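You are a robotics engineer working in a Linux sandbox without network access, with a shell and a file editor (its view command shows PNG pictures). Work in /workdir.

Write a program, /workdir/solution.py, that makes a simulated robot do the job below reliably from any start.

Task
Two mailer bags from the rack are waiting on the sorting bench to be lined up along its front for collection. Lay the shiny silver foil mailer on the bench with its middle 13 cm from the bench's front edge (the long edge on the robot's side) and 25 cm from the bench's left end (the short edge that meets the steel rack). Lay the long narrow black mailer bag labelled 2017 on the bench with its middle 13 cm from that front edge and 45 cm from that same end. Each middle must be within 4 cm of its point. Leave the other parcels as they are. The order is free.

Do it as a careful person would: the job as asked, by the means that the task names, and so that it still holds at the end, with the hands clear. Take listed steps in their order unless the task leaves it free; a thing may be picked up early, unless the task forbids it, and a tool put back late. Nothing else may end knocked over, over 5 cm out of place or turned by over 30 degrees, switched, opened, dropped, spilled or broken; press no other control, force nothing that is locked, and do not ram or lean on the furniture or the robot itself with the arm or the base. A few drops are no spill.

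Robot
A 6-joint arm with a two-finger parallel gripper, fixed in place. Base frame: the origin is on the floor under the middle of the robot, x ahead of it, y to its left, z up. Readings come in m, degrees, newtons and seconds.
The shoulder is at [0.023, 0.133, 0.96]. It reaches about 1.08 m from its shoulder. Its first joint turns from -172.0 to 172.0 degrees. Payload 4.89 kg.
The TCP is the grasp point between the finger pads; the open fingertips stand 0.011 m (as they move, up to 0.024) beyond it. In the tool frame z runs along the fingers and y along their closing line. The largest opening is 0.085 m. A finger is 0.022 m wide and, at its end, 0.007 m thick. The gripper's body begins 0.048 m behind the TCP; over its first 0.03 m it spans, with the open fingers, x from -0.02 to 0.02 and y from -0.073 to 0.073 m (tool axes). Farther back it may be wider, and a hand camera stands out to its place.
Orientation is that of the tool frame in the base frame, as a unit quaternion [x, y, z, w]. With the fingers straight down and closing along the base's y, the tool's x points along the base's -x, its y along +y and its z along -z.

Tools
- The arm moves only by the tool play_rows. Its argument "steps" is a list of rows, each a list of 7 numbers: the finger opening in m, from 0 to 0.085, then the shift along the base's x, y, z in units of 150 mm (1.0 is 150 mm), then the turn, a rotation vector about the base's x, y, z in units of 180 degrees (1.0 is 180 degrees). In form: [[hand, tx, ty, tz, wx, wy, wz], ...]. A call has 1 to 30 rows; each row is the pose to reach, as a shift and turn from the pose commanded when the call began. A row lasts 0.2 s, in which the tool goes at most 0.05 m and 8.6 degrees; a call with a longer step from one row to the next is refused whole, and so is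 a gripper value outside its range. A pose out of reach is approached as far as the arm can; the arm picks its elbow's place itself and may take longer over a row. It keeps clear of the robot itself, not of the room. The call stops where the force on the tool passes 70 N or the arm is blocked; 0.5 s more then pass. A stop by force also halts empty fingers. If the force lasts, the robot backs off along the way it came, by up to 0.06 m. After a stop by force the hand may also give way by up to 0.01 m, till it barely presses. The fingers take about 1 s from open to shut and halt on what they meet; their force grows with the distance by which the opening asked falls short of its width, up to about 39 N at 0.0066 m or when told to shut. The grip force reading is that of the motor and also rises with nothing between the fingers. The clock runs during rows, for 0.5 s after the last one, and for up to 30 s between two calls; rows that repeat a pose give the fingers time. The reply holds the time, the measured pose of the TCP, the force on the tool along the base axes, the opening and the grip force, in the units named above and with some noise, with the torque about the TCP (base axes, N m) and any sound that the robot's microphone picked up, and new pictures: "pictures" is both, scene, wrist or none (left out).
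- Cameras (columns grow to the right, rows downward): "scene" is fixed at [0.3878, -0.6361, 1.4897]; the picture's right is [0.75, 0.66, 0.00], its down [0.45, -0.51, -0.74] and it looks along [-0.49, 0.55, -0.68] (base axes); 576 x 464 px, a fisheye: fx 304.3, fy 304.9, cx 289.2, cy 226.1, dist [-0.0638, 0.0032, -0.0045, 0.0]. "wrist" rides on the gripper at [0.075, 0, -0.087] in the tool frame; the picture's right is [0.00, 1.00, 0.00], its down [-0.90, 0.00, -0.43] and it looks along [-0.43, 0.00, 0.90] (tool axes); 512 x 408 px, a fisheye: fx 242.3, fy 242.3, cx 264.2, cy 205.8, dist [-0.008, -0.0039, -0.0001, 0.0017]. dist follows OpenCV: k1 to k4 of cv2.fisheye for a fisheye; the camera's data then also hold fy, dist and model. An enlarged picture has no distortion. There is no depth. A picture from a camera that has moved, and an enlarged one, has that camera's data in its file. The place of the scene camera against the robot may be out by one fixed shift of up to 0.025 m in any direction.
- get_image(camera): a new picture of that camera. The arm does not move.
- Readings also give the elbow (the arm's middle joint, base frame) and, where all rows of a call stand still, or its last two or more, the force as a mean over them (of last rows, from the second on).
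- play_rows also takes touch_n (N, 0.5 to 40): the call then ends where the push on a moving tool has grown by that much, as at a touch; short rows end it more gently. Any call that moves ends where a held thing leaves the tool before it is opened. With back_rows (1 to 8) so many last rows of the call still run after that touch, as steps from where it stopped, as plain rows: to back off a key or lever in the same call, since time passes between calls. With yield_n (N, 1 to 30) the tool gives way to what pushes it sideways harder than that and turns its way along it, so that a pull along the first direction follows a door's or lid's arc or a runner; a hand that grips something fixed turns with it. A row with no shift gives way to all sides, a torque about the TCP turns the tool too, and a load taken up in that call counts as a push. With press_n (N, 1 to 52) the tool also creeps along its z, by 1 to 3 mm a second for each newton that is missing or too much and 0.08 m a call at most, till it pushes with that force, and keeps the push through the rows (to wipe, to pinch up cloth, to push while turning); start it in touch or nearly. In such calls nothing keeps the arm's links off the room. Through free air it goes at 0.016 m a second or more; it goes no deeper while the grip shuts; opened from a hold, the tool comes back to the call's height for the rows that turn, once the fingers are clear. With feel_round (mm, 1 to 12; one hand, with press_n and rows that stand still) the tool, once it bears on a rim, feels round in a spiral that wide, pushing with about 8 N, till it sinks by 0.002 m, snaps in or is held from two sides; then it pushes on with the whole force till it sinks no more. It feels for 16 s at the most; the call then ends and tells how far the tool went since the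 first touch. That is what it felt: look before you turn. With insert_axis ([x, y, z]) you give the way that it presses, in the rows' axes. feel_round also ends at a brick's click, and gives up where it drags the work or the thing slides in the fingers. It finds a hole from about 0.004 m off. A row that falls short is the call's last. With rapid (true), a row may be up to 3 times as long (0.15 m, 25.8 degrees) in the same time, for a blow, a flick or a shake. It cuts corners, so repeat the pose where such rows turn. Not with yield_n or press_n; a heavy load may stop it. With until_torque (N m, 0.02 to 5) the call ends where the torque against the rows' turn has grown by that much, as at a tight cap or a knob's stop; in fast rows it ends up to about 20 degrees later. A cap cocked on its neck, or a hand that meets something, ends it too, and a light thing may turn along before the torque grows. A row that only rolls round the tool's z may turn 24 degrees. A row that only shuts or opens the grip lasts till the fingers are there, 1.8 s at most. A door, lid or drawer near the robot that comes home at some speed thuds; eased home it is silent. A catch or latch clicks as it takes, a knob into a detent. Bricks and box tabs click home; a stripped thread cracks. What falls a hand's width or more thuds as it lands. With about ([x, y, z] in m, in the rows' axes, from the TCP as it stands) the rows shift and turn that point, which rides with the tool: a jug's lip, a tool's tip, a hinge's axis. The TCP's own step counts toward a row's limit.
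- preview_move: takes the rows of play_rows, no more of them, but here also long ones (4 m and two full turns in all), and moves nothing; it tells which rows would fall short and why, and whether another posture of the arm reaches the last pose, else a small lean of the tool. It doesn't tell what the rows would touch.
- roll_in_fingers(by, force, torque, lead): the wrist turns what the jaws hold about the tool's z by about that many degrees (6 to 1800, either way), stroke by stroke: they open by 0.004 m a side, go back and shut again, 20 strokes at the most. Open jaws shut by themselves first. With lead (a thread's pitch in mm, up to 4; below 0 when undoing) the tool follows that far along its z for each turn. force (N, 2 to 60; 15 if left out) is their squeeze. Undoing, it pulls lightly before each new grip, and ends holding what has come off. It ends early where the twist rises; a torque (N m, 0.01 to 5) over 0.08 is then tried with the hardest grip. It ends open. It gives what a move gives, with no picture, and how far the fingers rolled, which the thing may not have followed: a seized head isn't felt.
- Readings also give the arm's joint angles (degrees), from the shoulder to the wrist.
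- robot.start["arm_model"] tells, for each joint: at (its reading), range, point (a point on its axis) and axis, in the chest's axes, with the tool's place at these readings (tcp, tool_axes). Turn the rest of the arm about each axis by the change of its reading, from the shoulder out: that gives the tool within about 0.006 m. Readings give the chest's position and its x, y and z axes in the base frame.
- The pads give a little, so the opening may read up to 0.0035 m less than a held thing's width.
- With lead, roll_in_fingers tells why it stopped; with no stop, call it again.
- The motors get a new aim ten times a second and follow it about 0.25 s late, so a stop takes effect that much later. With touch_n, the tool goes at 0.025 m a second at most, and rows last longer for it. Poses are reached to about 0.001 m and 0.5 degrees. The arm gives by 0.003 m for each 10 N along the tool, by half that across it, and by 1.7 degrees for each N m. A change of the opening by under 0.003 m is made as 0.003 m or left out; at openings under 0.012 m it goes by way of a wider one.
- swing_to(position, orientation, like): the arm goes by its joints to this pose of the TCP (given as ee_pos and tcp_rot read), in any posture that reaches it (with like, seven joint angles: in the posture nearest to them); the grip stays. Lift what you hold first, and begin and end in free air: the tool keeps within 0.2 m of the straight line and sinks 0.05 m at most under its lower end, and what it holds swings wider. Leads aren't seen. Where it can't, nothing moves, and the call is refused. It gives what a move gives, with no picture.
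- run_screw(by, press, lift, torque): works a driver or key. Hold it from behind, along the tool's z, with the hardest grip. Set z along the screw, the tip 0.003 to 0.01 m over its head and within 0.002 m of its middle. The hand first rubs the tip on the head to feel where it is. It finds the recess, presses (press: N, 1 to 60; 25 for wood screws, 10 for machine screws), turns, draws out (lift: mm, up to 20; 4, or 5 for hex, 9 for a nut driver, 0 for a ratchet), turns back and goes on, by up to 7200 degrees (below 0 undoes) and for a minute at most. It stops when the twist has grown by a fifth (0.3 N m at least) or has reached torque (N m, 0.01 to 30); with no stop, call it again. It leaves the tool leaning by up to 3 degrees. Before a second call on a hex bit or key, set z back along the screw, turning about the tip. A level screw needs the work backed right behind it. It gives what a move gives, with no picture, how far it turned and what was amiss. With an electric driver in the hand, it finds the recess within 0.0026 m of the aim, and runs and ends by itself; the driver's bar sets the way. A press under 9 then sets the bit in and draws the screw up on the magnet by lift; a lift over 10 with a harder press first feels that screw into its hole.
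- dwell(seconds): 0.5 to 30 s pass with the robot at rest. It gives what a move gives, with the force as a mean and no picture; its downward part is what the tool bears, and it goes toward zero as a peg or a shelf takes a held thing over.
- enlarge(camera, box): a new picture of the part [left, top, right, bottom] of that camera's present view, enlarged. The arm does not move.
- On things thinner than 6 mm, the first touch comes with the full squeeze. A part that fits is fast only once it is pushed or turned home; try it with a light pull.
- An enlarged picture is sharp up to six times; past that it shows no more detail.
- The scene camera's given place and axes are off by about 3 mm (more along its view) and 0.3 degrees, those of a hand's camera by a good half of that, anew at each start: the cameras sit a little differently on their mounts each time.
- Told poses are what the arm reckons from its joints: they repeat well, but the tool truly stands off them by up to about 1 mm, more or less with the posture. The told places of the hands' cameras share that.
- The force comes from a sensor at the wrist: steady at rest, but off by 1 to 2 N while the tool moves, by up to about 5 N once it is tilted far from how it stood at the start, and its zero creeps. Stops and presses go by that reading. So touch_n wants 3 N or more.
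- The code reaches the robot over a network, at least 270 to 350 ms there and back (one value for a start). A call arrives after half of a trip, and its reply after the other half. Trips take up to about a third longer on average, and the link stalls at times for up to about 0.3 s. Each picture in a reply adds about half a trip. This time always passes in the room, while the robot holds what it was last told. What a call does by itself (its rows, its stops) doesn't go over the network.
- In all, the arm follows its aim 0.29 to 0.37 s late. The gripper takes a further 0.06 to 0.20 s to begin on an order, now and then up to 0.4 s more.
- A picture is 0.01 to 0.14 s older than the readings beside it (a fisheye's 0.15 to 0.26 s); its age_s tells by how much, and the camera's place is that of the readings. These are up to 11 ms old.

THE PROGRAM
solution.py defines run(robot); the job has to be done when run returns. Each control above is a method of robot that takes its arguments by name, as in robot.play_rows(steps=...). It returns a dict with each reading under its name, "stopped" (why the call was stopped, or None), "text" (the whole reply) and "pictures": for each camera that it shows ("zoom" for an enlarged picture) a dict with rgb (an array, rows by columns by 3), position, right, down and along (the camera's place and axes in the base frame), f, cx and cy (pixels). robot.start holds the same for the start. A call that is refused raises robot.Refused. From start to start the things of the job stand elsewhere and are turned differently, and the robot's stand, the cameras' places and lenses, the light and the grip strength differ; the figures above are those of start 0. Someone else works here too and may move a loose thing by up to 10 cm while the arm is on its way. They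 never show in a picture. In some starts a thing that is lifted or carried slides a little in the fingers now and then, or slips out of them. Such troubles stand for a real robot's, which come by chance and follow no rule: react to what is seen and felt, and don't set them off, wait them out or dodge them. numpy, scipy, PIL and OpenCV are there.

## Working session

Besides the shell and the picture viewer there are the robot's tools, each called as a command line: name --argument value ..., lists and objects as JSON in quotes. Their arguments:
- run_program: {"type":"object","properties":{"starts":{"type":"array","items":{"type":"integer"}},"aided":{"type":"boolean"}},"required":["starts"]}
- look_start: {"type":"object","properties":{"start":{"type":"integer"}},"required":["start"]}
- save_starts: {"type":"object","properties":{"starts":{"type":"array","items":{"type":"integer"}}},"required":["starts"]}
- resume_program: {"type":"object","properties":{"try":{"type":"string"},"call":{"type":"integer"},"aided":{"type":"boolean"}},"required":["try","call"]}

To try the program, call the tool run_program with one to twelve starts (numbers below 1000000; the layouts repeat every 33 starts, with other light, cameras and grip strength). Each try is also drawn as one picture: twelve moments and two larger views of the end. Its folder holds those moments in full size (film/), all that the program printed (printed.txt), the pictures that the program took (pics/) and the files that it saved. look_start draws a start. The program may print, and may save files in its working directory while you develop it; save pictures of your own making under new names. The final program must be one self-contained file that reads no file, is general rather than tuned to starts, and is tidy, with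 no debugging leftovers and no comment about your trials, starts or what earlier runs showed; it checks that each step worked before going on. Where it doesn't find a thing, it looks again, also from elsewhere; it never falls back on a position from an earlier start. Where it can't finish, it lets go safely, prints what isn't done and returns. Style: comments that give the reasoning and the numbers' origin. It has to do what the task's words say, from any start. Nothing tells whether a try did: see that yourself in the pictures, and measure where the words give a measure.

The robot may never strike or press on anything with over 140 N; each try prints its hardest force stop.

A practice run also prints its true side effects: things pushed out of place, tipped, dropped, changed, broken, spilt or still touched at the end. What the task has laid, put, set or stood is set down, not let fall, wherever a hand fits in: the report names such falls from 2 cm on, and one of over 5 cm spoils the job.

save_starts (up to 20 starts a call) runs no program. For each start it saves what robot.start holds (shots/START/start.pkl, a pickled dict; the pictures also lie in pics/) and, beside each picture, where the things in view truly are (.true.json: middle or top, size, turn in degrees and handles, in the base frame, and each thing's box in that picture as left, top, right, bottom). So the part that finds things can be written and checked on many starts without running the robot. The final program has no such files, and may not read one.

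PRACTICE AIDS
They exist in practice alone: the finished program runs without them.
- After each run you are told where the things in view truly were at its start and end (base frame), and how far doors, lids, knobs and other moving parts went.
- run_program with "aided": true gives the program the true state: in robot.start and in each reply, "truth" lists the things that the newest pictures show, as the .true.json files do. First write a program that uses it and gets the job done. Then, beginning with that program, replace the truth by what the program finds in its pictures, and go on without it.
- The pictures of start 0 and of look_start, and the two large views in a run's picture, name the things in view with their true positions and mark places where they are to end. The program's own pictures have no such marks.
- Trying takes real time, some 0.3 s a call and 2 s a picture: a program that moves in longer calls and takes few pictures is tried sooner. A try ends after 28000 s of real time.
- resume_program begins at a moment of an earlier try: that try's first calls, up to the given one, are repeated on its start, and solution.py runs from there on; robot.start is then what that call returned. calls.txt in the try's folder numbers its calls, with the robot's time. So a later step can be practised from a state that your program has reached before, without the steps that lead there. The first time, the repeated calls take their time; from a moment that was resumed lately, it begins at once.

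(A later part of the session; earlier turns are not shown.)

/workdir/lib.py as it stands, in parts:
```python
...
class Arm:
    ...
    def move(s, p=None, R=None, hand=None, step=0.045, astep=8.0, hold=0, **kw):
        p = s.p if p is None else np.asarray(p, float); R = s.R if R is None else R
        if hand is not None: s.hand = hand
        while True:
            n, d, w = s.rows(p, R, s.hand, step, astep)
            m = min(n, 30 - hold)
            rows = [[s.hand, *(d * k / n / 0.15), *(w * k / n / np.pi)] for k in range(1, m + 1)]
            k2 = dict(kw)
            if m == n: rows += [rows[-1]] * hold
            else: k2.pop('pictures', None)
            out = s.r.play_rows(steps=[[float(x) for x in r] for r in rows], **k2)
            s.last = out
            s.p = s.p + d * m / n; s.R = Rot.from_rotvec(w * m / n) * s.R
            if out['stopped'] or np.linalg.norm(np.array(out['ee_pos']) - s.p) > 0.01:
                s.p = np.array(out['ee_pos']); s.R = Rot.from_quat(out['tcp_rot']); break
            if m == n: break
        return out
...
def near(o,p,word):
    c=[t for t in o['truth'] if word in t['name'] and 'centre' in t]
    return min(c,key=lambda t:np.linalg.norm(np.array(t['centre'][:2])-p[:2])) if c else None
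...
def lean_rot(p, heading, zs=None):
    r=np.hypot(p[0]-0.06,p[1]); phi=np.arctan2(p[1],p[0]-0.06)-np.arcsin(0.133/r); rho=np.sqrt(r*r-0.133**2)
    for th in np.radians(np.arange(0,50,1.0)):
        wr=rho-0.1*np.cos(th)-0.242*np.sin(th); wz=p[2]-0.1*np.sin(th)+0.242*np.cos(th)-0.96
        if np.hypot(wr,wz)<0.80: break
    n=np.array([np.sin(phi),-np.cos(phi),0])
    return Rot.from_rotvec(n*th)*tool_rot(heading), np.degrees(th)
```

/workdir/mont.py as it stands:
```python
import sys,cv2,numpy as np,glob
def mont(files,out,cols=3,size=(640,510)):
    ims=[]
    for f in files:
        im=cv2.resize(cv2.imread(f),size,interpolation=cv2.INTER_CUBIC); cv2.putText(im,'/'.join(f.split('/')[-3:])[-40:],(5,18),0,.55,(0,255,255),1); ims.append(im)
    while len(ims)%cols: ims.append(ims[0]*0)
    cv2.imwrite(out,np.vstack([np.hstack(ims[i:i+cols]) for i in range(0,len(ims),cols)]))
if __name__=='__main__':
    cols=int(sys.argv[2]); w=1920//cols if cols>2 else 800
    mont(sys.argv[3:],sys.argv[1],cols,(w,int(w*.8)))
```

```bash
cd /workdir; for s in 2 4 9; do echo == $s; sed -E "s/\{'name': //; s/'corners'.*'top_z'/top/" runs/006_start$s/printed.txt | cut -c1-190 | grep -v '^\['; done; ls runs/006_start9/pics/*.png | wc -l;  python3 mont.py pics/a.png 4 $(ls runs/006_start9/pics/*.png | tail -16 )
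```

```text
== 2
foil mailer lean 0.0 yaw 28.0
hover t 14.1 p [0.76   0.3072 0.9205] F [0.0, 0.15, 0.01] op 0.0853 gf 0.1 stop  'foil mailer', 'centre': [0.76, 0.307, 0.799], 'size': [0.2, 0.12, 0.037], 'yaw': 28.0, 'tilt': 0, 'foot_top_
above t 16.1 p [0.7605 0.3074 0.8497] F [-0.5, 0.59, -0.36] op 0.0853 gf 0.0 stop  'foil mailer', 'centre': [0.76, 0.307, 0.799], 'size': [0.2, 0.12, 0.037], 'yaw': 28.0, 'tilt': 0, 'foot_to
touch t 19.1 p [0.7607 0.3068 0.8059] F [-1.1, 0.8, 4.2] op 0.0856 gf 1.1 stop  'foil mailer', 'centre': [0.76, 0.307, 0.794], top: 0.815}
shut t 22.9 p [0.7606 0.3081 0.8098] F [-1.11, 0.45, 9.54] op 0.0084 gf 18.0 stop  'foil mailer', 'centre': [0.76, 0.308, 0.797], top: 0.822}
lift t 25.2 p [0.7599 0.3073 0.828 ] F [-0.49, 0.26, -1.31] op 0.0075 gf 15.7 stop  'foil mailer', 'centre': [0.758, 0.308, 0.81], top: 0.837}
lift t 27.6 p [0.7598 0.3074 0.8535] F [-0.91, -0.09, -1.23] op 0.0072 gf 15.5 stop  'foil mailer', 'centre': [0.757, 0.307, 0.835], top: 0.862}
lift t 29.9 p [0.7596 0.3072 0.8782] F [-0.3, -0.07, -2.03] op 0.0072 gf 15.6 stop  'foil mailer', 'centre': [0.757, 0.306, 0.859], top: 0.885}
lift t 32.3 p [0.7602 0.3076 0.9034] F [-0.66, 0.33, -0.83] op 0.0072 gf 15.2 stop  'foil mailer', 'centre': [0.758, 0.308, 0.884], top: 0.911}
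mid t 36.0 p [0.5618 0.512  0.9034] F [-0.56, -0.12, -0.37] op 0.0067 gf 14.8 stop  'foil mailer', 'centre': [0.561, 0.512, 0.883], top: 0.91}
over t 39.7 p [0.3639 0.7169 0.9031] F [-0.66, 0.31, -0.99] op 0.0067 gf 14.5 stop  'foil mailer', 'centre': [0.364, 0.717, 0.883], top: 0.909}
down t 44.6 p [0.3641 0.7181 0.8187] F [-0.9, 0.9, 0.4] op 0.0067 gf 14.2 stop stopped in row 13: the force o 'foil mailer', 'centre': [0.364, 0.719, 0.8], top: 0.824}
up t 50.2 p [0.3641 0.7173 0.9381] F [-0.29, 0.78, -0.31] op 0.0853 gf 0.1 stop  'foil mailer', 'centre': [0.365, 0.717, 0.795], top: 0.823}
ERR foil mailer 0.0010805563349941013 0.0007071067811865482
mailer bag lean 0.0 yaw 45.0
hover t 54.9 p [0.6499 0.4323 0.9189] F [-0.39, 0.32, 0.12] op 0.0853 gf 0.0 stop  'mailer bag', 'centre': [0.65, 0.433, 0.805], 'size': [0.235, 0.117, 0.05], 'yaw': 45.0, 'tilt': 0, 'foot_t
above t 56.9 p [0.6491 0.4322 0.8496] F [-0.04, 0.57, -0.47] op 0.0853 gf 0.0 stop  'mailer bag', 'centre': [0.728, 0.379, 0.805], 'size': [0.235, 0.117, 0.05], 'yaw': 47.0, 'tilt': 0, 'foot
touch t 59.9 p [0.6501 0.4324 0.8042] F [-1.4, 0.1, 4.1] op 0.0853 gf 0.1 stop  'mailer bag', 'centre': [0.727, 0.38, 0.796], top: 0.827}
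shut t 62.8 p [0.6509 0.4314 0.8068] F [0.06, -1.07, 6.16] op 0.0 gf 16.6 stop stopped in row 2: the held thi 'mailer bag', 'centre': [0.701, 0.399, 0.8], top: 0.831}
lift t 65.2 p [0.6511 0.4319 0.8305] F [-0.41, 0.39, 0.0] op 0.0 gf 16.5 stop  'mailer bag', 'centre': [0.703, 0.396, 0.796], top: 0.828}
lift t 67.6 p [0.6506 0.432  0.8558] F [-1.02, 0.45, -1.07] op 0.0 gf 16.2 stop  'mailer bag', 'centre': [0.703, 0.396, 0.796], top: 0.828}
lift t 69.9 p [0.6508 0.432  0.8805] F [-1.01, 0.45, -0.32] op 0.0 gf 17.1 stop  'mailer bag', 'centre': [0.703, 0.396, 0.796], top: 0.828}
lift t 72.2 p [0.6501 0.432  0.9054] F [-1.14, 0.68, -0.25] op 0.0 gf 16.1 stop  'mailer bag', 'centre': [0.703, 0.396, 0.796], top: 0.828}
mid t 74.8 p [0.578  0.504  0.9052] F [-0.47, -0.08, -0.15] op 0.0 gf 16.3 stop  'mailer bag', 'centre': [0.703, 0.396, 0.796], top: 0.828}
over t 77.3 p [0.5044 0.5762 0.906 ] F [-0.24, 0.45, -0.21] op 0.0 gf 16.8 stop  'foil mailer', 'centre': [0.365, 0.717, 0.795], top: 0.823}
down t 82.3 p [0.5044 0.5765 0.8084] F [-1.3, 0.3, 1.4] op 0.0 gf 16.9 stop  'foil mailer', 'centre': [0.365, 0.717, 0.795], top: 0.823}
up t 87.9 p [0.5044 0.5766 0.9283] F [-1.06, -0.1, -0.44] op 0.0847 gf 0.1 stop  'foil mailer', 'centre': [0.365, 0.717, 0.795], top: 0.823}
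ERR mailer bag 0.2670639251369289 0.012727922061357852
== 4
foil mailer lean 14.999999999999998 yaw -37.0
hover t 16.7 p [0.9346 0.3778 0.9194] F [0.42, 0.45, 0.67] op 0.0852 gf 0.1 stop  'foil mailer', 'centre': [0.934, 0.378, 0.799], 'size': [0.2, 0.12, 0.037], 'yaw': 143.0, 'tilt': 0, 'foot_t
above t 18.6 p [0.9337 0.3777 0.8499] F [0.55, 0.23, 0.25] op 0.0852 gf 0.0 stop  'foil mailer', 'centre': [0.934, 0.378, 0.799], 'size': [0.2, 0.12, 0.037], 'yaw': 143.0, 'tilt': 0, 'foot_t
touch t 21.8 p [0.9341 0.3779 0.8057] F [-0.4, -0.7, 5.3] op 0.0864 gf 1.2 stop  'foil mailer', 'centre': [0.933, 0.377, 0.794], top: 0.816}
shut t 25.6 p [0.9343 0.3774 0.811 ] F [-1.91, -2.07, 12.43] op 0.0085 gf 18.1 stop  'foil mailer', 'centre': [0.938, 0.381, 0.797], top: 0.819}
lift t 27.9 p [0.9342 0.3778 0.8277] F [-0.02, 0.35, -0.28] op 0.0075 gf 16.1 stop  'foil mailer', 'centre': [0.939, 0.381, 0.808], top: 0.834}
lift t 30.2 p [0.9341 0.3777 0.8522] F [0.08, 0.2, -0.34] op 0.0075 gf 15.8 stop  'foil mailer', 'centre': [0.939, 0.381, 0.833], top: 0.858}
lift t 32.6 p [0.9343 0.3778 0.8778] F [-0.05, 0.36, -0.27] op 0.0075 gf 16.0 stop  'foil mailer', 'centre': [0.939, 0.38, 0.858], top: 0.883}
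lift t 35.0 p [0.9341 0.3778 0.9031] F [0.01, 0.46, -0.37] op 0.0075 gf 15.7 stop  'foil mailer', 'centre': [0.939, 0.381, 0.883], top: 0.909}
mid t 39.1 p [0.7019 0.5655 0.9027] F [-0.05, 0.25, -0.59] op 0.0075 gf 16.1 stop  'foil mailer', 'centre': [0.701, 0.567, 0.882], top: 0.91}
over t 42.8 p [0.4696 0.7532 0.9027] F [-0.3, -0.02, -0.47] op 0.0075 gf 15.6 stop  'foil mailer', 'centre': [0.468, 0.755, 0.882], top: 0.909}
down t 47.9 p [0.4698 0.7534 0.8162] F [0.5, -0.7, 2.4] op 0.0075 gf 16.0 stop stopped in row 13: the force o 'foil mailer', 'centre': [0.469, 0.754, 0.798], top: 0.821}
up t 53.2 p [0.4698 0.7531 0.9357] F [-0.18, -0.09, 0.21] op 0.0852 gf 0.1 stop  'foil mailer', 'centre': [0.464, 0.758, 0.796], top: 0.821}
ERR foil mailer -0.007404725039244437 -0.0007071067811865088
mailer bag lean 0.0 yaw 45.0
hover t 58.1 p [0.7564 0.4688 0.9198] F [0.33, -0.29, 0.14] op 0.0852 gf 0.0 stop  'mailer bag', 'centre': [0.756, 0.469, 0.805], 'size': [0.235, 0.117, 0.05], 'yaw': 45.0, 'tilt': 0, 'foot_
above t 60.1 p [0.7563 0.4688 0.8495] F [0.24, -0.16, -0.04] op 0.0852 gf 0.0 stop  'mailer bag', 'centre': [0.756, 0.469, 0.805], 'size': [0.235, 0.117, 0.05], 'yaw': 45.0, 'tilt': 0, 'foot
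touch t 63.1 p [0.7566 0.4693 0.8064] F [-0.4, 0.3, 6.5] op 0.0868 gf 2.4 stop  'mailer bag', 'centre': [0.756, 0.469, 0.796], top: 0.826}
shut t 67.6 p [0.7561 0.4687 0.81  ] F [-1.38, 0.09, 11.27] op 0.0075 gf 24.2 stop  'mailer bag', 'centre': [0.758, 0.469, 0.798], top: 0.828}
lift t 69.9 p [0.7564 0.4683 0.8275] F [0.02, -0.16, -1.38] op 0.0068 gf 22.4 stop  'mailer bag', 'centre': [0.758, 0.47, 0.807], top: 0.837}
lift t 72.9 p [0.7569 0.4689 0.8525] F [-0.14, -0.08, -1.07] op 0.0088 gf 18.3 stop  'mailer bag', 'centre': [0.757, 0.47, 0.827], top: 0.858}
lift t 75.3 p [0.7562 0.4685 0.8776] F [0.05, -0.22, -1.11] op 0.0088 gf 18.0 stop  'mailer bag', 'centre': [0.756, 0.47, 0.852], top: 0.883}
lift t 77.7 p [0.7563 0.4683 0.9028] F [0.1, 0.0, -1.31] op 0.0088 gf 18.2 stop  'mailer bag', 'centre': [0.759, 0.464, 0.877], top: 0.912}
mid t 80.2 p [0.6837 0.5403 0.9026] F [-0.29, 0.48, -1.11] op 0.0085 gf 16.9 stop  'mailer bag', 'centre': [0.685, 0.532, 0.876], top: 0.929}
over t 82.8 p [0.6115 0.6119 0.9021] F [0.09, -0.07, -1.08] op 0.0056 gf 10.5 stop  'mailer bag', 'centre': [0.611, 0.609, 0.877], top: 0.922}
down t 87.6 p [0.6122 0.6117 0.822 ] F [0.1, -0.2, 1.2] op 0.0052 gf 10.4 stop stopped in row 13: the force o 'mailer bag', 'centre': [0.611, 0.605, 0.798], top: 0.828}
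up t 93.4 p [0.6111 0.6116 0.941 ] F [-0.12, -0.34, -0.03] op 0.0852 gf 0.1 stop  'mailer bag', 'centre': [0.612, 0.605, 0.796], top: 0.831}
ERR mailer bag 0.005434416097906362 -0.00424264068711921
== 9
foil mailer lean 0.0 yaw 45.0
hover t 13.9 p [0.8286 0.263  0.9196] F [0.17, 0.31, -0.23] op 0.0853 gf 0.1 stop  'foil mailer', 'centre': [0.828, 0.263, 0.799], 'size': [0.2, 0.12, 0.037], 'yaw': 45.0, 'tilt': 0, 'foot_t
above t 15.8 p [0.8285 0.263  0.85  ] F [0.8, 0.3, 0.08] op 0.0853 gf 0.1 stop  'foil mailer', 'centre': [0.828, 0.263, 0.799], 'size': [0.2, 0.12, 0.037], 'yaw': 45.0, 'tilt': 0, 'foot_top_
touch t 18.8 p [0.8287 0.2633 0.8052] F [-0.6, -0.2, 4.8] op 0.0856 gf 0.3 stop  'foil mailer', 'centre': [0.828, 0.263, 0.794], top: 0.816}
shut t 22.3 p [0.8284 0.2634 0.8097] F [-0.98, 0.66, 10.17] op 0.0064 gf 33.9 stop  'foil mailer', 'centre': [0.829, 0.264, 0.797], top: 0.822}
lift t 24.6 p [0.8279 0.2626 0.8281] F [0.16, 0.09, -0.66] op 0.0061 gf 31.8 stop  'foil mailer', 'centre': [0.828, 0.262, 0.812], top: 0.84}
lift t 27.0 p [0.8286 0.2626 0.8529] F [-0.01, 0.44, -0.48] op 0.0055 gf 32.3 stop  'foil mailer', 'centre': [0.829, 0.262, 0.836], top: 0.864}
lift t 29.2 p [0.8286 0.2628 0.8779] F [-0.24, -0.14, -0.86] op 0.0055 gf 32.2 stop  'foil mailer', 'centre': [0.828, 0.263, 0.86], top: 0.889}
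lift t 31.6 p [0.8286 0.2627 0.9022] F [-0.41, 0.14, -0.48] op 0.0055 gf 32.3 stop  'foil mailer', 'centre': [0.827, 0.263, 0.884], top: 0.913}
mid t 35.2 p [0.6138 0.4727 0.903 ] F [-0.45, 0.48, -0.41] op 0.0055 gf 31.6 stop  'foil mailer', 'centre': [0.614, 0.473, 0.883], top: 0.911}
over t 39.0 p [0.4001 0.6824 0.9025] F [-0.21, 0.64, -0.67] op 0.0049 gf 31.4 stop  'foil mailer', 'centre': [0.399, 0.683, 0.88], top: 0.909}
down t 43.9 p [0.4007 0.6824 0.8186] F [0.5, -0.3, 2.9] op 0.0043 gf 30.9 stop stopped in row 13: the force o 'foil mailer', 'centre': [0.401, 0.684, 0.798], top: 0.821}
up t 49.1 p [0.4001 0.6825 0.9379] F [-0.23, 0.13, 0.03] op 0.0853 gf 0.1 stop  'foil mailer', 'centre': [0.399, 0.685, 0.795], top: 0.823}
ERR foil mailer -0.002454977570938561 0.0014142135623731746
mailer bag lean 0.0 yaw -37.0
hover t 53.9 p [0.6725 0.412  0.9188] F [0.38, 0.37, 0.03] op 0.0853 gf 0.1 stop  'mailer bag', 'centre': [0.673, 0.412, 0.805], 'size': [0.235, 0.117, 0.05], 'yaw': 143.0, 'tilt': 0, 'foot_
above t 55.8 p [0.6724 0.4121 0.849 ] F [0.29, 0.76, -0.05] op 0.0853 gf 0.1 stop  'mailer bag', 'centre': [0.673, 0.412, 0.805], 'size': [0.235, 0.117, 0.05], 'yaw': 143.0, 'tilt': 0, 'foot
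touch t 58.8 p [0.6729 0.4116 0.8045] F [0.2, 0.1, 6.4] op 0.0861 gf 2.0 stop  'mailer bag', 'centre': [0.672, 0.411, 0.796], top: 0.826}
shut t 62.3 p [0.6739 0.4119 0.8092] F [-0.77, -0.56, 10.72] op 0.0072 gf 23.9 stop  'mailer bag', 'centre': [0.676, 0.415, 0.797], top: 0.828}
lift t 64.6 p [0.672  0.4122 0.8273] F [-0.12, 0.03, -1.56] op 0.0055 gf 19.1 stop  'mailer bag', 'centre': [0.679, 0.414, 0.808], top: 0.851}
lift t 66.9 p [0.6724 0.4121 0.8525] F [0.12, -0.4, -1.36] op 0.0049 gf 18.1 stop  'mailer bag', 'centre': [0.68, 0.415, 0.83], top: 0.873}
lift t 69.2 p [0.6723 0.4121 0.877 ] F [0.05, 0.15, -1.43] op 0.0029 gf 16.2 stop  'mailer bag', 'centre': [0.679, 0.411, 0.849], top: 0.883}
lift t 71.5 p [0.6723 0.412  0.9018] F [-0.36, 0.23, -1.4] op 0.002 gf 15.2 stop  'mailer bag', 'centre': [0.677, 0.416, 0.86], top: 0.893}
mid t 75.4 p [0.6065 0.4765 0.902 ] F [-0.15, 0.06, -1.24] op 0.0009 gf 13.5 stop  'mailer bag', 'centre': [0.591, 0.471, 0.851], top: 0.925}
over t 77.8 p [0.5403 0.5407 0.9022] F [-0.58, 0.52, -1.19] op 0.0009 gf 13.5 stop  'mailer bag', 'centre': [0.527, 0.535, 0.847], top: 0.914}
down t 79.3 p [0.5407 0.5406 0.8871] F [0.2, 0.1, 0.4] op 0.0 gf 23.5 stop stopped in row 3: the held thi 'mailer bag', 'centre': [0.513, 0.519, 0.797], top: 0.834}
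up t 84.8 p [0.5408 0.541  1.0073] F [-0.21, 0.11, 0.19] op 0.0847 gf 0.0 stop  'mailer bag', 'centre': [0.513, 0.519, 0.796], top: 0.833}
ERR mailer bag -0.004465078838705154 -0.03535533905932733
34
```

View /workdir/pics/a.png

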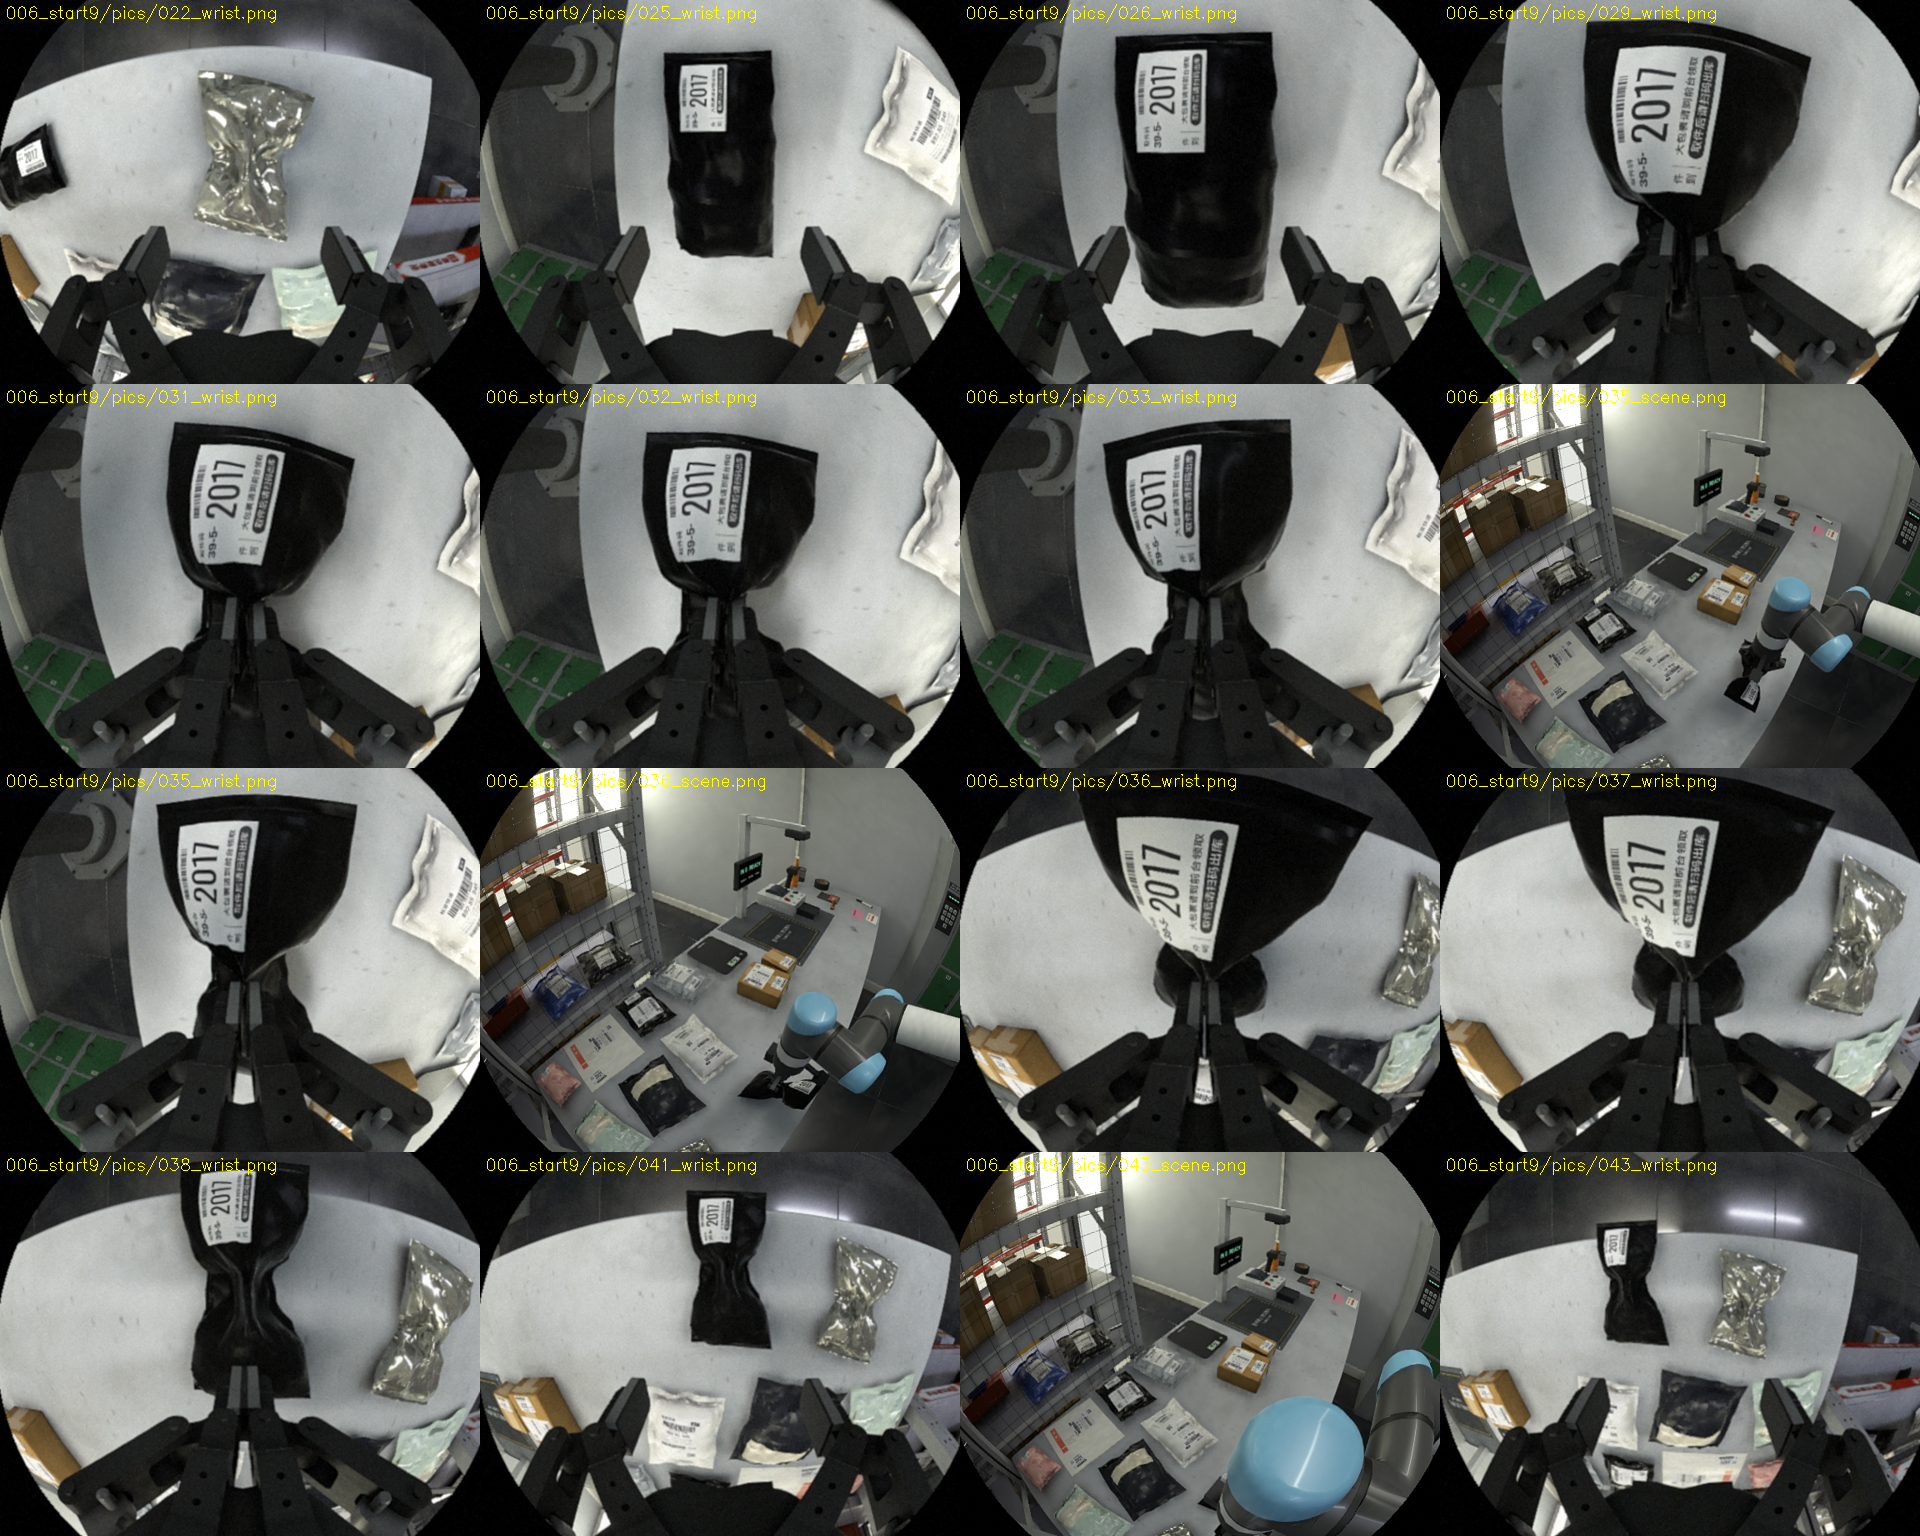

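```bash
cd /workdir; cat > exp4.py <<'E'
def run(robot):
    a = Arm(robot)
    T = {}
    def note(o):
        for t in o['truth']:
            if t['name']=='mailer bag' and t.get('size')!=[0.235,0.117,0.05]: continue
            T.setdefault(t['name'],t)
    note(robot.start)
    for name in ('foil mailer','mailer bag'):
        m = np.array(T[name]['centre']); yaw=(T[name]['yaw']-45+90)%180-90+45
        R,th=lean_rot([m[0],m[1],0.9],yaw)
        o = a.move([m[0],m[1],0.95], R, hand=0.085)
        for k in range(3):
            o = a.move([m[0],m[1],0.85], hold=2,pictures='wrist')
            m2 = np.array(near(o,m,name)['centre'])
            if np.linalg.norm(m2-m)<0.01: break
            m=m2
        log=[]
        def L(tag,o): log.append(f"{tag}:{o['opening']*1000:.1f}/{o['grasp_force']:.0f}/z{(o['ee_pos'][2]-.78)*1000:.0f}/F{o.get('mean force',o['wrist_force'])[2]:.1f}")
        o = a.move([m[0],m[1],0.78+ZD], step=0.008,hold=2); L('dn',o)
        o = a.move(hand=SHUT, hold=1); L('shut',o)
        if DOUBLE:
            o = a.move(hand=0.085, hold=1,pictures='wrist'); L('open',o)
            o = a.move([m[0],m[1],0.78+ZD2], step=0.008,hold=2); L('dn',o)
            o = a.move(hand=SHUT, hold=1); L('shut',o)
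        o = a.move([m[0],m[1],0.89], step=0.015,hold=2,pictures='wrist'); L('up',o)
        c0=np.array(near(o,m,name)['centre'])-o['ee_pos']
        p0=a.p.copy()
        for k in range(3):
            o=a.move(p0-0.1*U,step=0.025); L('',o)
            o=a.move(p0,step=0.025); L('',o)
        o=robot.dwell(seconds=6); L('dw',o)
        o=a.move(p0,pictures='wrist')
        t=near(o,m,name); c1=np.array(t['centre'])-o['ee_pos']
        print(name,'lean',th,' '.join(log)); print('   rel',np.round(c0,3),np.round(c1,3),'corner z',[c[2] for c in t['corners']])
        o=a.move([m[0],m[1],0.815],step=0.015)
        o = a.move(hand=0.085, hold=1); 
        o = a.move(a.p+0.14*Z)
E
(cat lib.py; echo "ZD=0.023;ZD2=0.023;SHUT=0.0;DOUBLE=True"; cat exp4.py) > solution.py
```

```text
(no output)
```

run_program --starts '[9,4,2,7]' --aided true

```text
start 9: the program ran to its end; ended at 101 s after 39 calls; force stops 0; side effects: none; picture: runs/007_start9/film.png
truly, at the start (base frame, m): foil mailer middle [0.828, 0.263, 0.799], turned 45.0 degrees; sorting bench front top [0.824, 0.258, 0.78], turned -45.0 degrees; mailer bag middle [0.673, 0.412, 0.805], turned 143.0 degrees
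truly, at the end (base frame, m): foil mailer middle [0.865, 0.205, 0.797]; sorting bench front top [0.824, 0.258, 0.78], turned -45.0 degrees; mailer bag middle [0.657, 0.421, 0.796]; mailer bag middle [0.793, 0.667, 0.807], turned -45.0 degrees; parcel box middle [1.008, 0.407, 0.815], turned -39.0 degrees; mailer bag middle [0.633, 0.797, 0.809], turned -45.0 degrees
foil mailer lean 0.0 dn:85.3/0/z25/F4.4 shut:6.4/31/z30/F9.4 open:85.3/0/z32/F0.4 dn:85.3/0/z32/F0.3 shut:6.1/24/z34/F2.7 up:5.5/23/z99/F-0.4 :5.2/23/z100/F-0.7 :5.2/23/z99/F-0.6 :5.2/23/z99/F-0.1 :5.2/23/z99/F-0.8 :4.9/23/z99/F0.0 :4.9/22/z99/F0.1 dw:2.0/19/z99/F-0.2
   rel [-0.001  0.001 -0.019] [ 0.003  0.002 -0.03 ] corner z [0.854, 0.846, 0.848, 0.852]
mailer bag lean 0.0 dn:86.1/3/z25/F5.7 shut:6.7/26/z29/F9.5 open:84.7/0/z31/F0.6 dn:84.7/0/z31/F-0.2 shut:6.1/23/z32/F1.5 up:4.9/21/z110/F-1.1 :4.1/21/z110/F-1.0 :4.3/21/z111/F-1.5 :4.9/21/z110/F-0.7 :4.1/21/z110/F-1.0 :4.1/21/z110/F-1.8 :4.1/20/z109/F-1.1 dw:0.3/0/z110/F-1.0
   rel [ 0.005  0.005 -0.021] [-0.016  0.021 -0.093] corner z [0.791, 0.794, 0.795, 0.795]

start 4: the program ran to its end; ended at 100 s after 38 calls; force stops 0; side effects: none; picture: runs/007_start4/film.png
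truly, at the start (base frame, m): foil mailer middle [0.934, 0.378, 0.799], turned 143.0 degrees; sorting bench front top [0.894, 0.329, 0.78], turned -45.0 degrees; mailer bag middle [0.756, 0.469, 0.805], turned 45.0 degrees
truly, at the end (base frame, m): foil mailer middle [0.952, 0.408, 0.796]; sorting bench front top [0.894, 0.329, 0.78], turned -45.0 degrees; mailer bag middle [0.758, 0.465, 0.796]; mailer bag middle [0.863, 0.737, 0.807], turned -45.0 degrees; parcel box middle [1.078, 0.477, 0.815], turned -39.0 degrees; mailer bag middle [0.704, 0.868, 0.809], turned -45.0 degrees
foil mailer lean 14.999999999999998 dn:86.4/1/z25/F5.4 shut:7.5/20/z31/F11.8 open:84.8/0/z32/F1.9 dn:84.8/0/z32/F0.7 shut:6.8/26/z33/F2.8 up:6.8/26/z99/F-0.5 :6.8/26/z99/F-0.7 :6.8/26/z100/F-0.2 :6.8/26/z99/F-0.6 :6.4/26/z99/F-0.4 :6.4/26/z100/F-0.1 :6.4/26/z99/F-0.3 dw:6.8/26/z99/F-0.2
   rel [ 0.006  0.001 -0.02 ] [ 0.005  0.004 -0.022] corner z [0.867, 0.868, 0.852, 0.846]
mailer bag lean 0.0 dn:86.8/2/z26/F6.4 shut:7.5/20/z30/F10.9 open:85.2/0/z30/F1.5 dn:85.2/0/z30/F0.1 shut:7.2/16/z34/F3.3 up:6.4/14/z98/F-1.1 :5.6/13/z99/F-0.9 :5.6/13/z99/F-0.9 :5.2/12/z98/F-1.5 :5.6/12/z99/F-1.5 :5.2/12/z99/F-0.8 :4.4/11/z98/F-1.3 dw:3.2/9/z99/F-1.2
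   rel [ 0.001  0.001 -0.022] [-0.002 -0.002 -0.029] corner z [0.797, 0.803, 0.9, 0.893]

start 2: the program ran to its end; ended at 102 s after 39 calls; force stops 0; side effects: none; picture: runs/007_start2/film.png
truly, at the start (base frame, m): foil mailer middle [0.76, 0.307, 0.799], turned 28.0 degrees; sorting bench front top [0.788, 0.293, 0.78], turned -45.0 degrees; mailer bag middle [0.65, 0.433, 0.805], turned 45.0 degrees
truly, at the end (base frame, m): foil mailer middle [0.811, 0.243, 0.796]; sorting bench front top [0.788, 0.293, 0.78], turned -45.0 degrees; mailer bag middle [0.633, 0.444, 0.796]; mailer bag middle [0.757, 0.702, 0.807], turned -45.0 degrees; parcel box middle [0.972, 0.442, 0.815], turned -39.0 degrees; mailer bag middle [0.598, 0.833, 0.809], turned -45.0 degrees
foil mailer lean 0.0 dn:85.6/0/z25/F4.4 shut:8.4/20/z30/F9.8 open:85.3/0/z31/F0.4 dn:85.3/0/z31/F0.0 shut:6.4/16/z34/F2.7 up:5.5/14/z99/F-1.3 :5.2/13/z99/F-1.5 :5.2/14/z100/F-0.7 :4.3/13/z99/F-0.6 :4.3/13/z99/F-0.6 :4.3/13/z100/F-1.2 :4.1/12/z99/F-1.2 dw:4.1/12/z99/F-1.2
   rel [ 0.001  0.004 -0.022] [ 0.002  0.003 -0.027] corner z [0.894, 0.818, 0.818, 0.894]
mailer bag lean 0.0 dn:86.1/0/z26/F5.8 shut:8.1/21/z29/F9.6 open:85.3/0/z31/F0.8 dn:85.3/0/z31/F-0.1 shut:8.1/21/z33/F2.4 up:7.2/19/z111/F-1.3 :5.2/15/z111/F-1.8 :5.2/14/z111/F-1.2 :4.3/15/z110/F-1.5 :4.9/15/z111/F-0.9 :3.2/12/z110/F-1.8 :2.9/12/z111/F-1.7 dw:1.7/10/z111/F-1.5
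   rel [-0.001 -0.005 -0.022] [-0.003 -0.009 -0.05 ] corner z [0.857, 0.84, 0.828, 0.833]

start 7: the program ran to its end; ended at 100 s after 39 calls; force stops 0; side effects: none; picture: runs/007_start7/film.png
truly, at the start (base frame, m): foil mailer middle [0.899, 0.333, 0.799], turned 45.0 degrees; sorting bench front top [0.894, 0.329, 0.78], turned -45.0 degrees; mailer bag middle [0.751, 0.499, 0.805], turned 140.0 degrees
truly, at the end (base frame, m): foil mailer middle [0.912, 0.286, 0.797]; sorting bench front top [0.894, 0.329, 0.78], turned -45.0 degrees; mailer bag middle [0.76, 0.493, 0.796]; mailer bag middle [0.863, 0.737, 0.807], turned -45.0 degrees; parcel box middle [1.078, 0.477, 0.815], turned -39.0 degrees; mailer bag middle [0.704, 0.868, 0.809], turned -45.0 degrees
foil mailer lean 3.0000000000000004 dn:85.6/0/z25/F4.2 shut:7.7/23/z30/F8.9 open:85.1/0/z31/F0.0 dn:85.1/0/z31/F-0.7 shut:6.7/17/z33/F1.5 up:6.7/16/z100/F-1.4 :6.4/16/z100/F-0.8 :6.1/15/z100/F-0.7 :6.4/16/z100/F-0.8 :6.4/16/z100/F-0.8 :6.4/16/z99/F-1.1 :5.1/14/z100/F-1.9 dw:4.0/12/z100/F-1.9
   rel [-0.    -0.001 -0.019] [-0.002 -0.003 -0.026] corner z [0.823, 0.814, 0.883, 0.907]
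mailer bag lean 0.0 dn:86.1/1/z26/F5.3 shut:8.3/22/z29/F8.9 open:85.1/0/z30/F0.1 dn:85.1/0/z30/F-0.9 shut:6.7/20/z31/F1.7 up:6.4/19/z110/F-1.9 :6.4/14/z110/F-1.9 :5.1/13/z110/F-1.8 :5.6/14/z110/F-1.8 :5.1/14/z110/F-1.4 :5.1/14/z110/F-1.9 :4.8/13/z110/F-1.3 dw:4.0/12/z110/F-1.4
   rel [ 0.005  0.    -0.023] [ 0.008 -0.009 -0.029] corner z [0.903, 0.833, 0.812, 0.888]
```

```bash
cd /workdir; python3 - <<'E'
s=open('lib.py').read()
s=s.replace("""        while True:
            n, d, w""","""        while True:
            s.p = np.array(s.last['ee_pos']); s.R = Rot.from_quat(s.last['tcp_rot'])
            n, d, w""")
s=s.replace("""        if hand is not None: s.hand = hand
""","""        if hand is not None: s.hand = hand
        if p is s.p and R is s.R:
            s.last = s.r.play_rows(steps=[[s.hand,0,0,0,0,0,0]]*(1+hold), **kw); return s.last
""")
open('lib.py','w').write(s)
s=open('exp4.py').read()
s=s.replace("    a = Arm(robot)\n","""    a = Arm(robot)
    key=int(round(robot.start['ee_pos'][0]*1000)); 
    k=min(VAR,key=lambda q:abs(q-key)); ZD,ZD2,SHUT1,SHUT,DOUBLE=VAR[k]; print('variant',VAR[k])
""").replace("o = a.move(hand=SHUT, hold=1); L('shut',o)\n        if","o = a.move(hand=SHUT1, hold=1); L('shut',o)\n        if")
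s=s.replace("o=a.move([m[0],m[1],0.815],step=0.015)","o=a.move([m[0],m[1],0.815],R,step=0.015)")
s=s.replace("o = a.move([m[0],m[1],0.89], step=0.015,hold=2,pictures='wrist')","o = a.move([m[0],m[1],0.89],R, step=0.015,hold=2,pictures='wrist')")
s=s.replace("p0-0.1*U,step","p0-0.1*U,R,step").replace("p0,step","p0,R,step")
open('exp4.py','w').write(s)
E
cat > var.py <<'E'
VAR={251:(0.023,0.015,0.0,0.0,True),69:(0.023,0,0.015,0.015,False),292:(0.023,0,0.025,0.025,False),583:(0.013,0,0.0,0.0,False),623:(0.023,0.015,0.0,0.015,True),617:(0.023,0.015,0.0,0.025,True)}
E
cat lib.py var.py exp4.py > solution.py
```

```text
(no output)
```

run_program --starts '[9,4,2,7,8,10]' --aided true

```text
start 9: the program ran to its end; ended at 100 s after 38 calls; force stops 0; side effects: none; picture: runs/008_start9/film.png
truly, at the start (base frame, m): foil mailer middle [0.828, 0.263, 0.799], turned 45.0 degrees; sorting bench front top [0.824, 0.258, 0.78], turned -45.0 degrees; mailer bag middle [0.673, 0.412, 0.805], turned 143.0 degrees
truly, at the end (base frame, m): foil mailer middle [0.836, 0.257, 0.797]; sorting bench front top [0.824, 0.258, 0.78], turned -45.0 degrees; mailer bag middle [0.676, 0.402, 0.796]; mailer bag middle [0.793, 0.667, 0.807], turned -45.0 degrees; parcel box middle [1.008, 0.407, 0.815], turned -39.0 degrees; mailer bag middle [0.633, 0.797, 0.809], turned -45.0 degrees
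variant (0.023, 0.015, 0.0, 0.0, True)
foil mailer lean 0.0 dn:85.3/0/z25/F5.1 shut:6.4/31/z29/F9.8 open:85.3/0/z32/F0.1 dn:86.4/3/z11/F8.5 shut:9.6/38/z26/F25.9 up:8.7/34/z90/F-0.2 :8.7/34/z91/F-0.5 :8.7/34/z90/F0.1 :8.7/33/z90/F-0.4 :8.4/34/z90/F-0.6 :8.4/33/z90/F-0.1 :8.4/33/z90/F-0.4 dw:8.4/34/z90/F-0.2
   rel [ 0.003 -0.001 -0.012] [ 0.005  0.001 -0.015] corner z [0.853, 0.858, 0.857, 0.849]
mailer bag lean 0.0 dn:86.1/2/z26/F5.7 shut:7.2/27/z29/F9.3 open:85.3/0/z30/F1.0 dn:86.4/3/z12/F8.3 shut:8.4/40/z25/F30.4 up:7.2/34/z93/F-0.9 :7.2/34/z92/F-1.2 :7.2/35/z93/F-1.0 :7.2/35/z93/F-1.1 :7.2/35/z92/F-1.5 :7.5/37/z93/F-1.0 :6.4/31/z93/F-1.4 dw:6.1/30/z93/F-1.3
   rel [ 0.005  0.006 -0.018] [ 0.007  0.001 -0.02 ] corner z [0.88, 0.804, 0.8, 0.888]

start 4: the program ran to its end; ended at 85 s after 33 calls; force stops 0; side effects: none; picture: runs/008_start4/film.png
truly, at the start (base frame, m): foil mailer middle [0.934, 0.378, 0.799], turned 143.0 degrees; sorting bench front top [0.894, 0.329, 0.78], turned -45.0 degrees; mailer bag middle [0.756, 0.469, 0.805], turned 45.0 degrees
truly, at the end (base frame, m): foil mailer middle [0.926, 0.364, 0.794]; sorting bench front top [0.894, 0.329, 0.78], turned -45.0 degrees; mailer bag middle [0.699, 0.495, 0.796]; mailer bag middle [0.863, 0.737, 0.807], turned -45.0 degrees; parcel box middle [1.078, 0.477, 0.815], turned -39.0 degrees; mailer bag middle [0.704, 0.868, 0.809], turned -45.0 degrees
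variant (0.023, 0, 0.015, 0.015, False)
foil mailer lean 14.999999999999998 dn:86.1/1/z25/F5.4 shut:17.2/6/z31/F11.8 up:16.4/4/z102/F-0.1 :16.4/4/z110/F-0.1 :16.4/4/z110/F-0.2 :16.4/4/z110/F0.1 :16.0/4/z110/F-0.5 :16.0/3/z110/F-0.1 :16.0/3/z110/F-0.1 dw:16.0/3/z110/F-0.2
   rel [ 0.004  0.001 -0.019] [ 0.005  0.001 -0.021] corner z [0.883, 0.874, 0.857, 0.864]
mailer bag lean 0.0 dn:86.1/1/z26/F5.2 shut:17.9/9/z30/F9.6 up:16.4/5/z103/F-1.1 :16.4/6/z110/F-1.1 :16.4/5/z110/F-1.3 :16.4/5/z110/F-0.7 :16.4/5/z110/F-1.2 :16.4/5/z110/F-1.3 :16.4/5/z111/F-1.0 dw:16.4/5/z110/F-1.1
   rel [-0.    -0.004 -0.021] [ 0.001 -0.003 -0.025] corner z [0.867, 0.854, 0.853, 0.865]

start 2: the program ran to its end; ended at 80 s after 32 calls; force stops 0; side effects: none; picture: runs/008_start2/film.png
truly, at the start (base frame, m): foil mailer middle [0.76, 0.307, 0.799], turned 28.0 degrees; sorting bench front top [0.788, 0.293, 0.78], turned -45.0 degrees; mailer bag middle [0.65, 0.433, 0.805], turned 45.0 degrees
truly, at the end (base frame, m): foil mailer middle [0.76, 0.305, 0.794]; sorting bench front top [0.788, 0.293, 0.78], turned -45.0 degrees; mailer bag middle [0.647, 0.428, 0.796]; mailer bag middle [0.757, 0.702, 0.807], turned -45.0 degrees; parcel box middle [0.972, 0.442, 0.815], turned -39.0 degrees; mailer bag middle [0.598, 0.833, 0.809], turned -45.0 degrees
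variant (0.023, 0, 0.025, 0.025, False)
foil mailer lean 0.0 dn:85.6/0/z26/F5.2 shut:27.3/8/z29/F8.2 up:26.4/3/z104/F-1.1 :26.4/4/z110/F-0.7 :26.4/4/z110/F-0.4 :26.4/3/z110/F-0.8 :26.4/4/z110/F-1.0 :26.4/3/z110/F-1.6 :26.4/3/z110/F-0.4 dw:26.4/3/z110/F-0.3
   rel [-0.001 -0.001 -0.021] [-0.001 -0.001 -0.022] corner z [0.878, 0.861, 0.857, 0.876]
mailer bag lean 0.0 dn:86.1/1/z25/F6.2 shut:27.5/8/z29/F9.4 up:26.4/3/z105/F-1.8 :26.4/4/z110/F-1.2 :26.4/2/z110/F-1.3 :26.4/3/z109/F-1.3 :26.4/4/z111/F-1.0 :26.4/4/z110/F-1.9 :26.4/3/z110/F-1.0 dw:26.7/4/z110/F-0.9
   rel [ 0.    -0.004 -0.025] [-0.002 -0.004 -0.025] corner z [0.889, 0.884, 0.828, 0.836]

start 7: the program ran to its end; ended at 84 s after 32 calls; force stops 0; side effects: none; picture: runs/008_start7/film.png
truly, at the start (base frame, m): foil mailer middle [0.899, 0.333, 0.799], turned 45.0 degrees; sorting bench front top [0.894, 0.329, 0.78], turned -45.0 degrees; mailer bag middle [0.751, 0.499, 0.805], turned 140.0 degrees
truly, at the end (base frame, m): foil mailer middle [0.898, 0.331, 0.795]; sorting bench front top [0.894, 0.329, 0.78], turned -45.0 degrees; mailer bag middle [0.758, 0.499, 0.796]; mailer bag middle [0.863, 0.737, 0.807], turned -45.0 degrees; parcel box middle [1.078, 0.477, 0.815], turned -39.0 degrees; mailer bag middle [0.704, 0.868, 0.809], turned -45.0 degrees
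variant (0.013, 0, 0.0, 0.0, False)
foil mailer lean 3.0000000000000004 dn:86.7/2/z17/F6.8 shut:9.6/19/z28/F20.5 up:7.7/23/z94/F-1.4 :7.7/22/z94/F-1.2 :7.7/23/z95/F-1.0 :7.7/23/z94/F-1.6 :7.7/23/z94/F-1.6 :7.7/23/z95/F-0.7 :7.7/23/z94/F-1.3 dw:7.7/22/z94/F-1.2
   rel [ 0.001 -0.002 -0.017] [ 0.001 -0.002 -0.018] corner z [0.85, 0.844, 0.863, 0.872]
mailer bag lean 0.0 dn:87.2/3/z17/F8.7 shut:20.0/18/z27/F17.7 up:8.0/20/z95/F-1.5 :8.0/20/z95/F-1.7 :8.3/20/z95/F-1.8 :8.0/20/z95/F-1.7 :8.0/19/z95/F-1.9 :7.7/19/z96/F-2.1 :6.4/16/z95/F-1.1 dw:4.8/14/z96/F-1.3
   rel [ 0.003  0.003 -0.021] [ 0.005 -0.    -0.03 ] corner z [0.826, 0.857, 0.848, 0.828]

start 8: the program ran to its end; ended at 97 s after 38 calls; force stops 0; side effects: none; picture: runs/008_start8/film.png
truly, at the start (base frame, m): foil mailer middle [0.793, 0.298, 0.799], turned 45.0 degrees; sorting bench front top [0.788, 0.293, 0.78], turned -45.0 degrees; mailer bag middle [0.652, 0.457, 0.805], turned 44.0 degrees
truly, at the end (base frame, m): foil mailer middle [0.803, 0.297, 0.801]; sorting bench front top [0.788, 0.293, 0.78], turned -45.0 degrees; mailer bag middle [0.652, 0.451, 0.796]; mailer bag middle [0.757, 0.702, 0.807], turned -45.0 degrees; parcel box middle [0.972, 0.442, 0.815], turned -39.0 degrees; mailer bag middle [0.598, 0.833, 0.809], turned -45.0 degrees
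variant (0.023, 0.015, 0.0, 0.015, True)
foil mailer lean 0.0 dn:85.7/1/z25/F5.3 shut:7.2/24/z30/F9.9 open:85.2/0/z32/F0.6 dn:85.7/1/z12/F10.6 shut:17.5/13/z25/F27.4 up:15.6/6/z91/F-0.4 :15.6/6/z91/F-0.2 :15.6/6/z90/F-0.2 :15.6/5/z91/F-0.6 :15.6/6/z90/F-0.4 :15.6/5/z91/F0.1 :15.6/5/z90/F-0.1 dw:15.6/5/z91/F-0.1
   rel [ 0.004 -0.001 -0.009] [ 0.003  0.001 -0.006] corner z [0.863, 0.857, 0.857, 0.854]
mailer bag lean 0.0 dn:86.4/3/z26/F6.9 shut:6.0/31/z30/F12.0 open:85.2/0/z32/F2.3 dn:86.4/3/z12/F11.5 shut:18.5/16/z26/F32.1 up:16.3/8/z91/F-0.6 :16.3/8/z90/F-0.6 :16.3/8/z91/F-0.7 :16.3/8/z91/F-0.7 :16.3/8/z91/F-0.8 :16.3/7/z90/F-0.4 :16.3/8/z91/F-1.0 dw:16.3/7/z91/F-1.0
   rel [ 0.003 -0.006 -0.018] [ 0.004 -0.007 -0.021] corner z [0.831, 0.823, 0.858, 0.855]

start 10: the program ran to its end; ended at 97 s after 38 calls; force stops 0; side effects: none; picture: runs/008_start10/film.png
truly, at the start (base frame, m): foil mailer middle [0.76, 0.304, 0.799], turned -141.0 degrees; sorting bench front top [0.788, 0.294, 0.78], turned -45.0 degrees; mailer bag middle [0.643, 0.45, 0.805], turned 50.0 degrees
truly, at the end (base frame, m): foil mailer middle [0.757, 0.312, 0.795]; sorting bench front top [0.788, 0.294, 0.78], turned -45.0 degrees; mailer bag middle [0.645, 0.45, 0.796]; mailer bag middle [0.757, 0.702, 0.807], turned -45.0 degrees; parcel box middle [0.972, 0.442, 0.815], turned -39.0 degrees; mailer bag middle [0.597, 0.833, 0.809], turned -45.0 degrees
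variant (0.023, 0.015, 0.0, 0.025, True)
foil mailer lean 0.0 dn:85.7/1/z25/F4.4 shut:8.0/22/z30/F9.5 open:85.3/0/z31/F0.9 dn:86.3/2/z12/F11.3 shut:27.9/13/z26/F30.8 up:24.8/4/z91/F-0.7 :24.8/4/z92/F-0.4 :24.8/5/z91/F-0.4 :24.8/5/z91/F0.5 :24.8/4/z91/F-0.3 :24.8/4/z91/F-0.3 :24.8/4/z92/F-0.9 dw:24.8/4/z92/F-1.1
   rel [-0.     0.004 -0.016] [-0.     0.005 -0.017] corner z [0.849, 0.837, 0.868, 0.868]
mailer bag lean 0.0 dn:86.3/2/z26/F6.3 shut:7.1/19/z29/F10.6 open:84.8/0/z31/F1.5 dn:86.3/4/z12/F8.3 shut:25.2/7/z25/F30.9 up:25.2/3/z92/F-1.3 :25.2/3/z92/F-0.5 :25.2/3/z92/F-0.4 :25.2/2/z92/F-0.7 :25.2/3/z92/F-1.7 :25.2/3/z92/F-0.4 :25.2/3/z92/F-1.2 dw:25.2/3/z92/F-1.3
   rel [ 0.003 -0.002 -0.016] [ 0.003 -0.    -0.018] corner z [0.876, 0.858, 0.826, 0.842]
```

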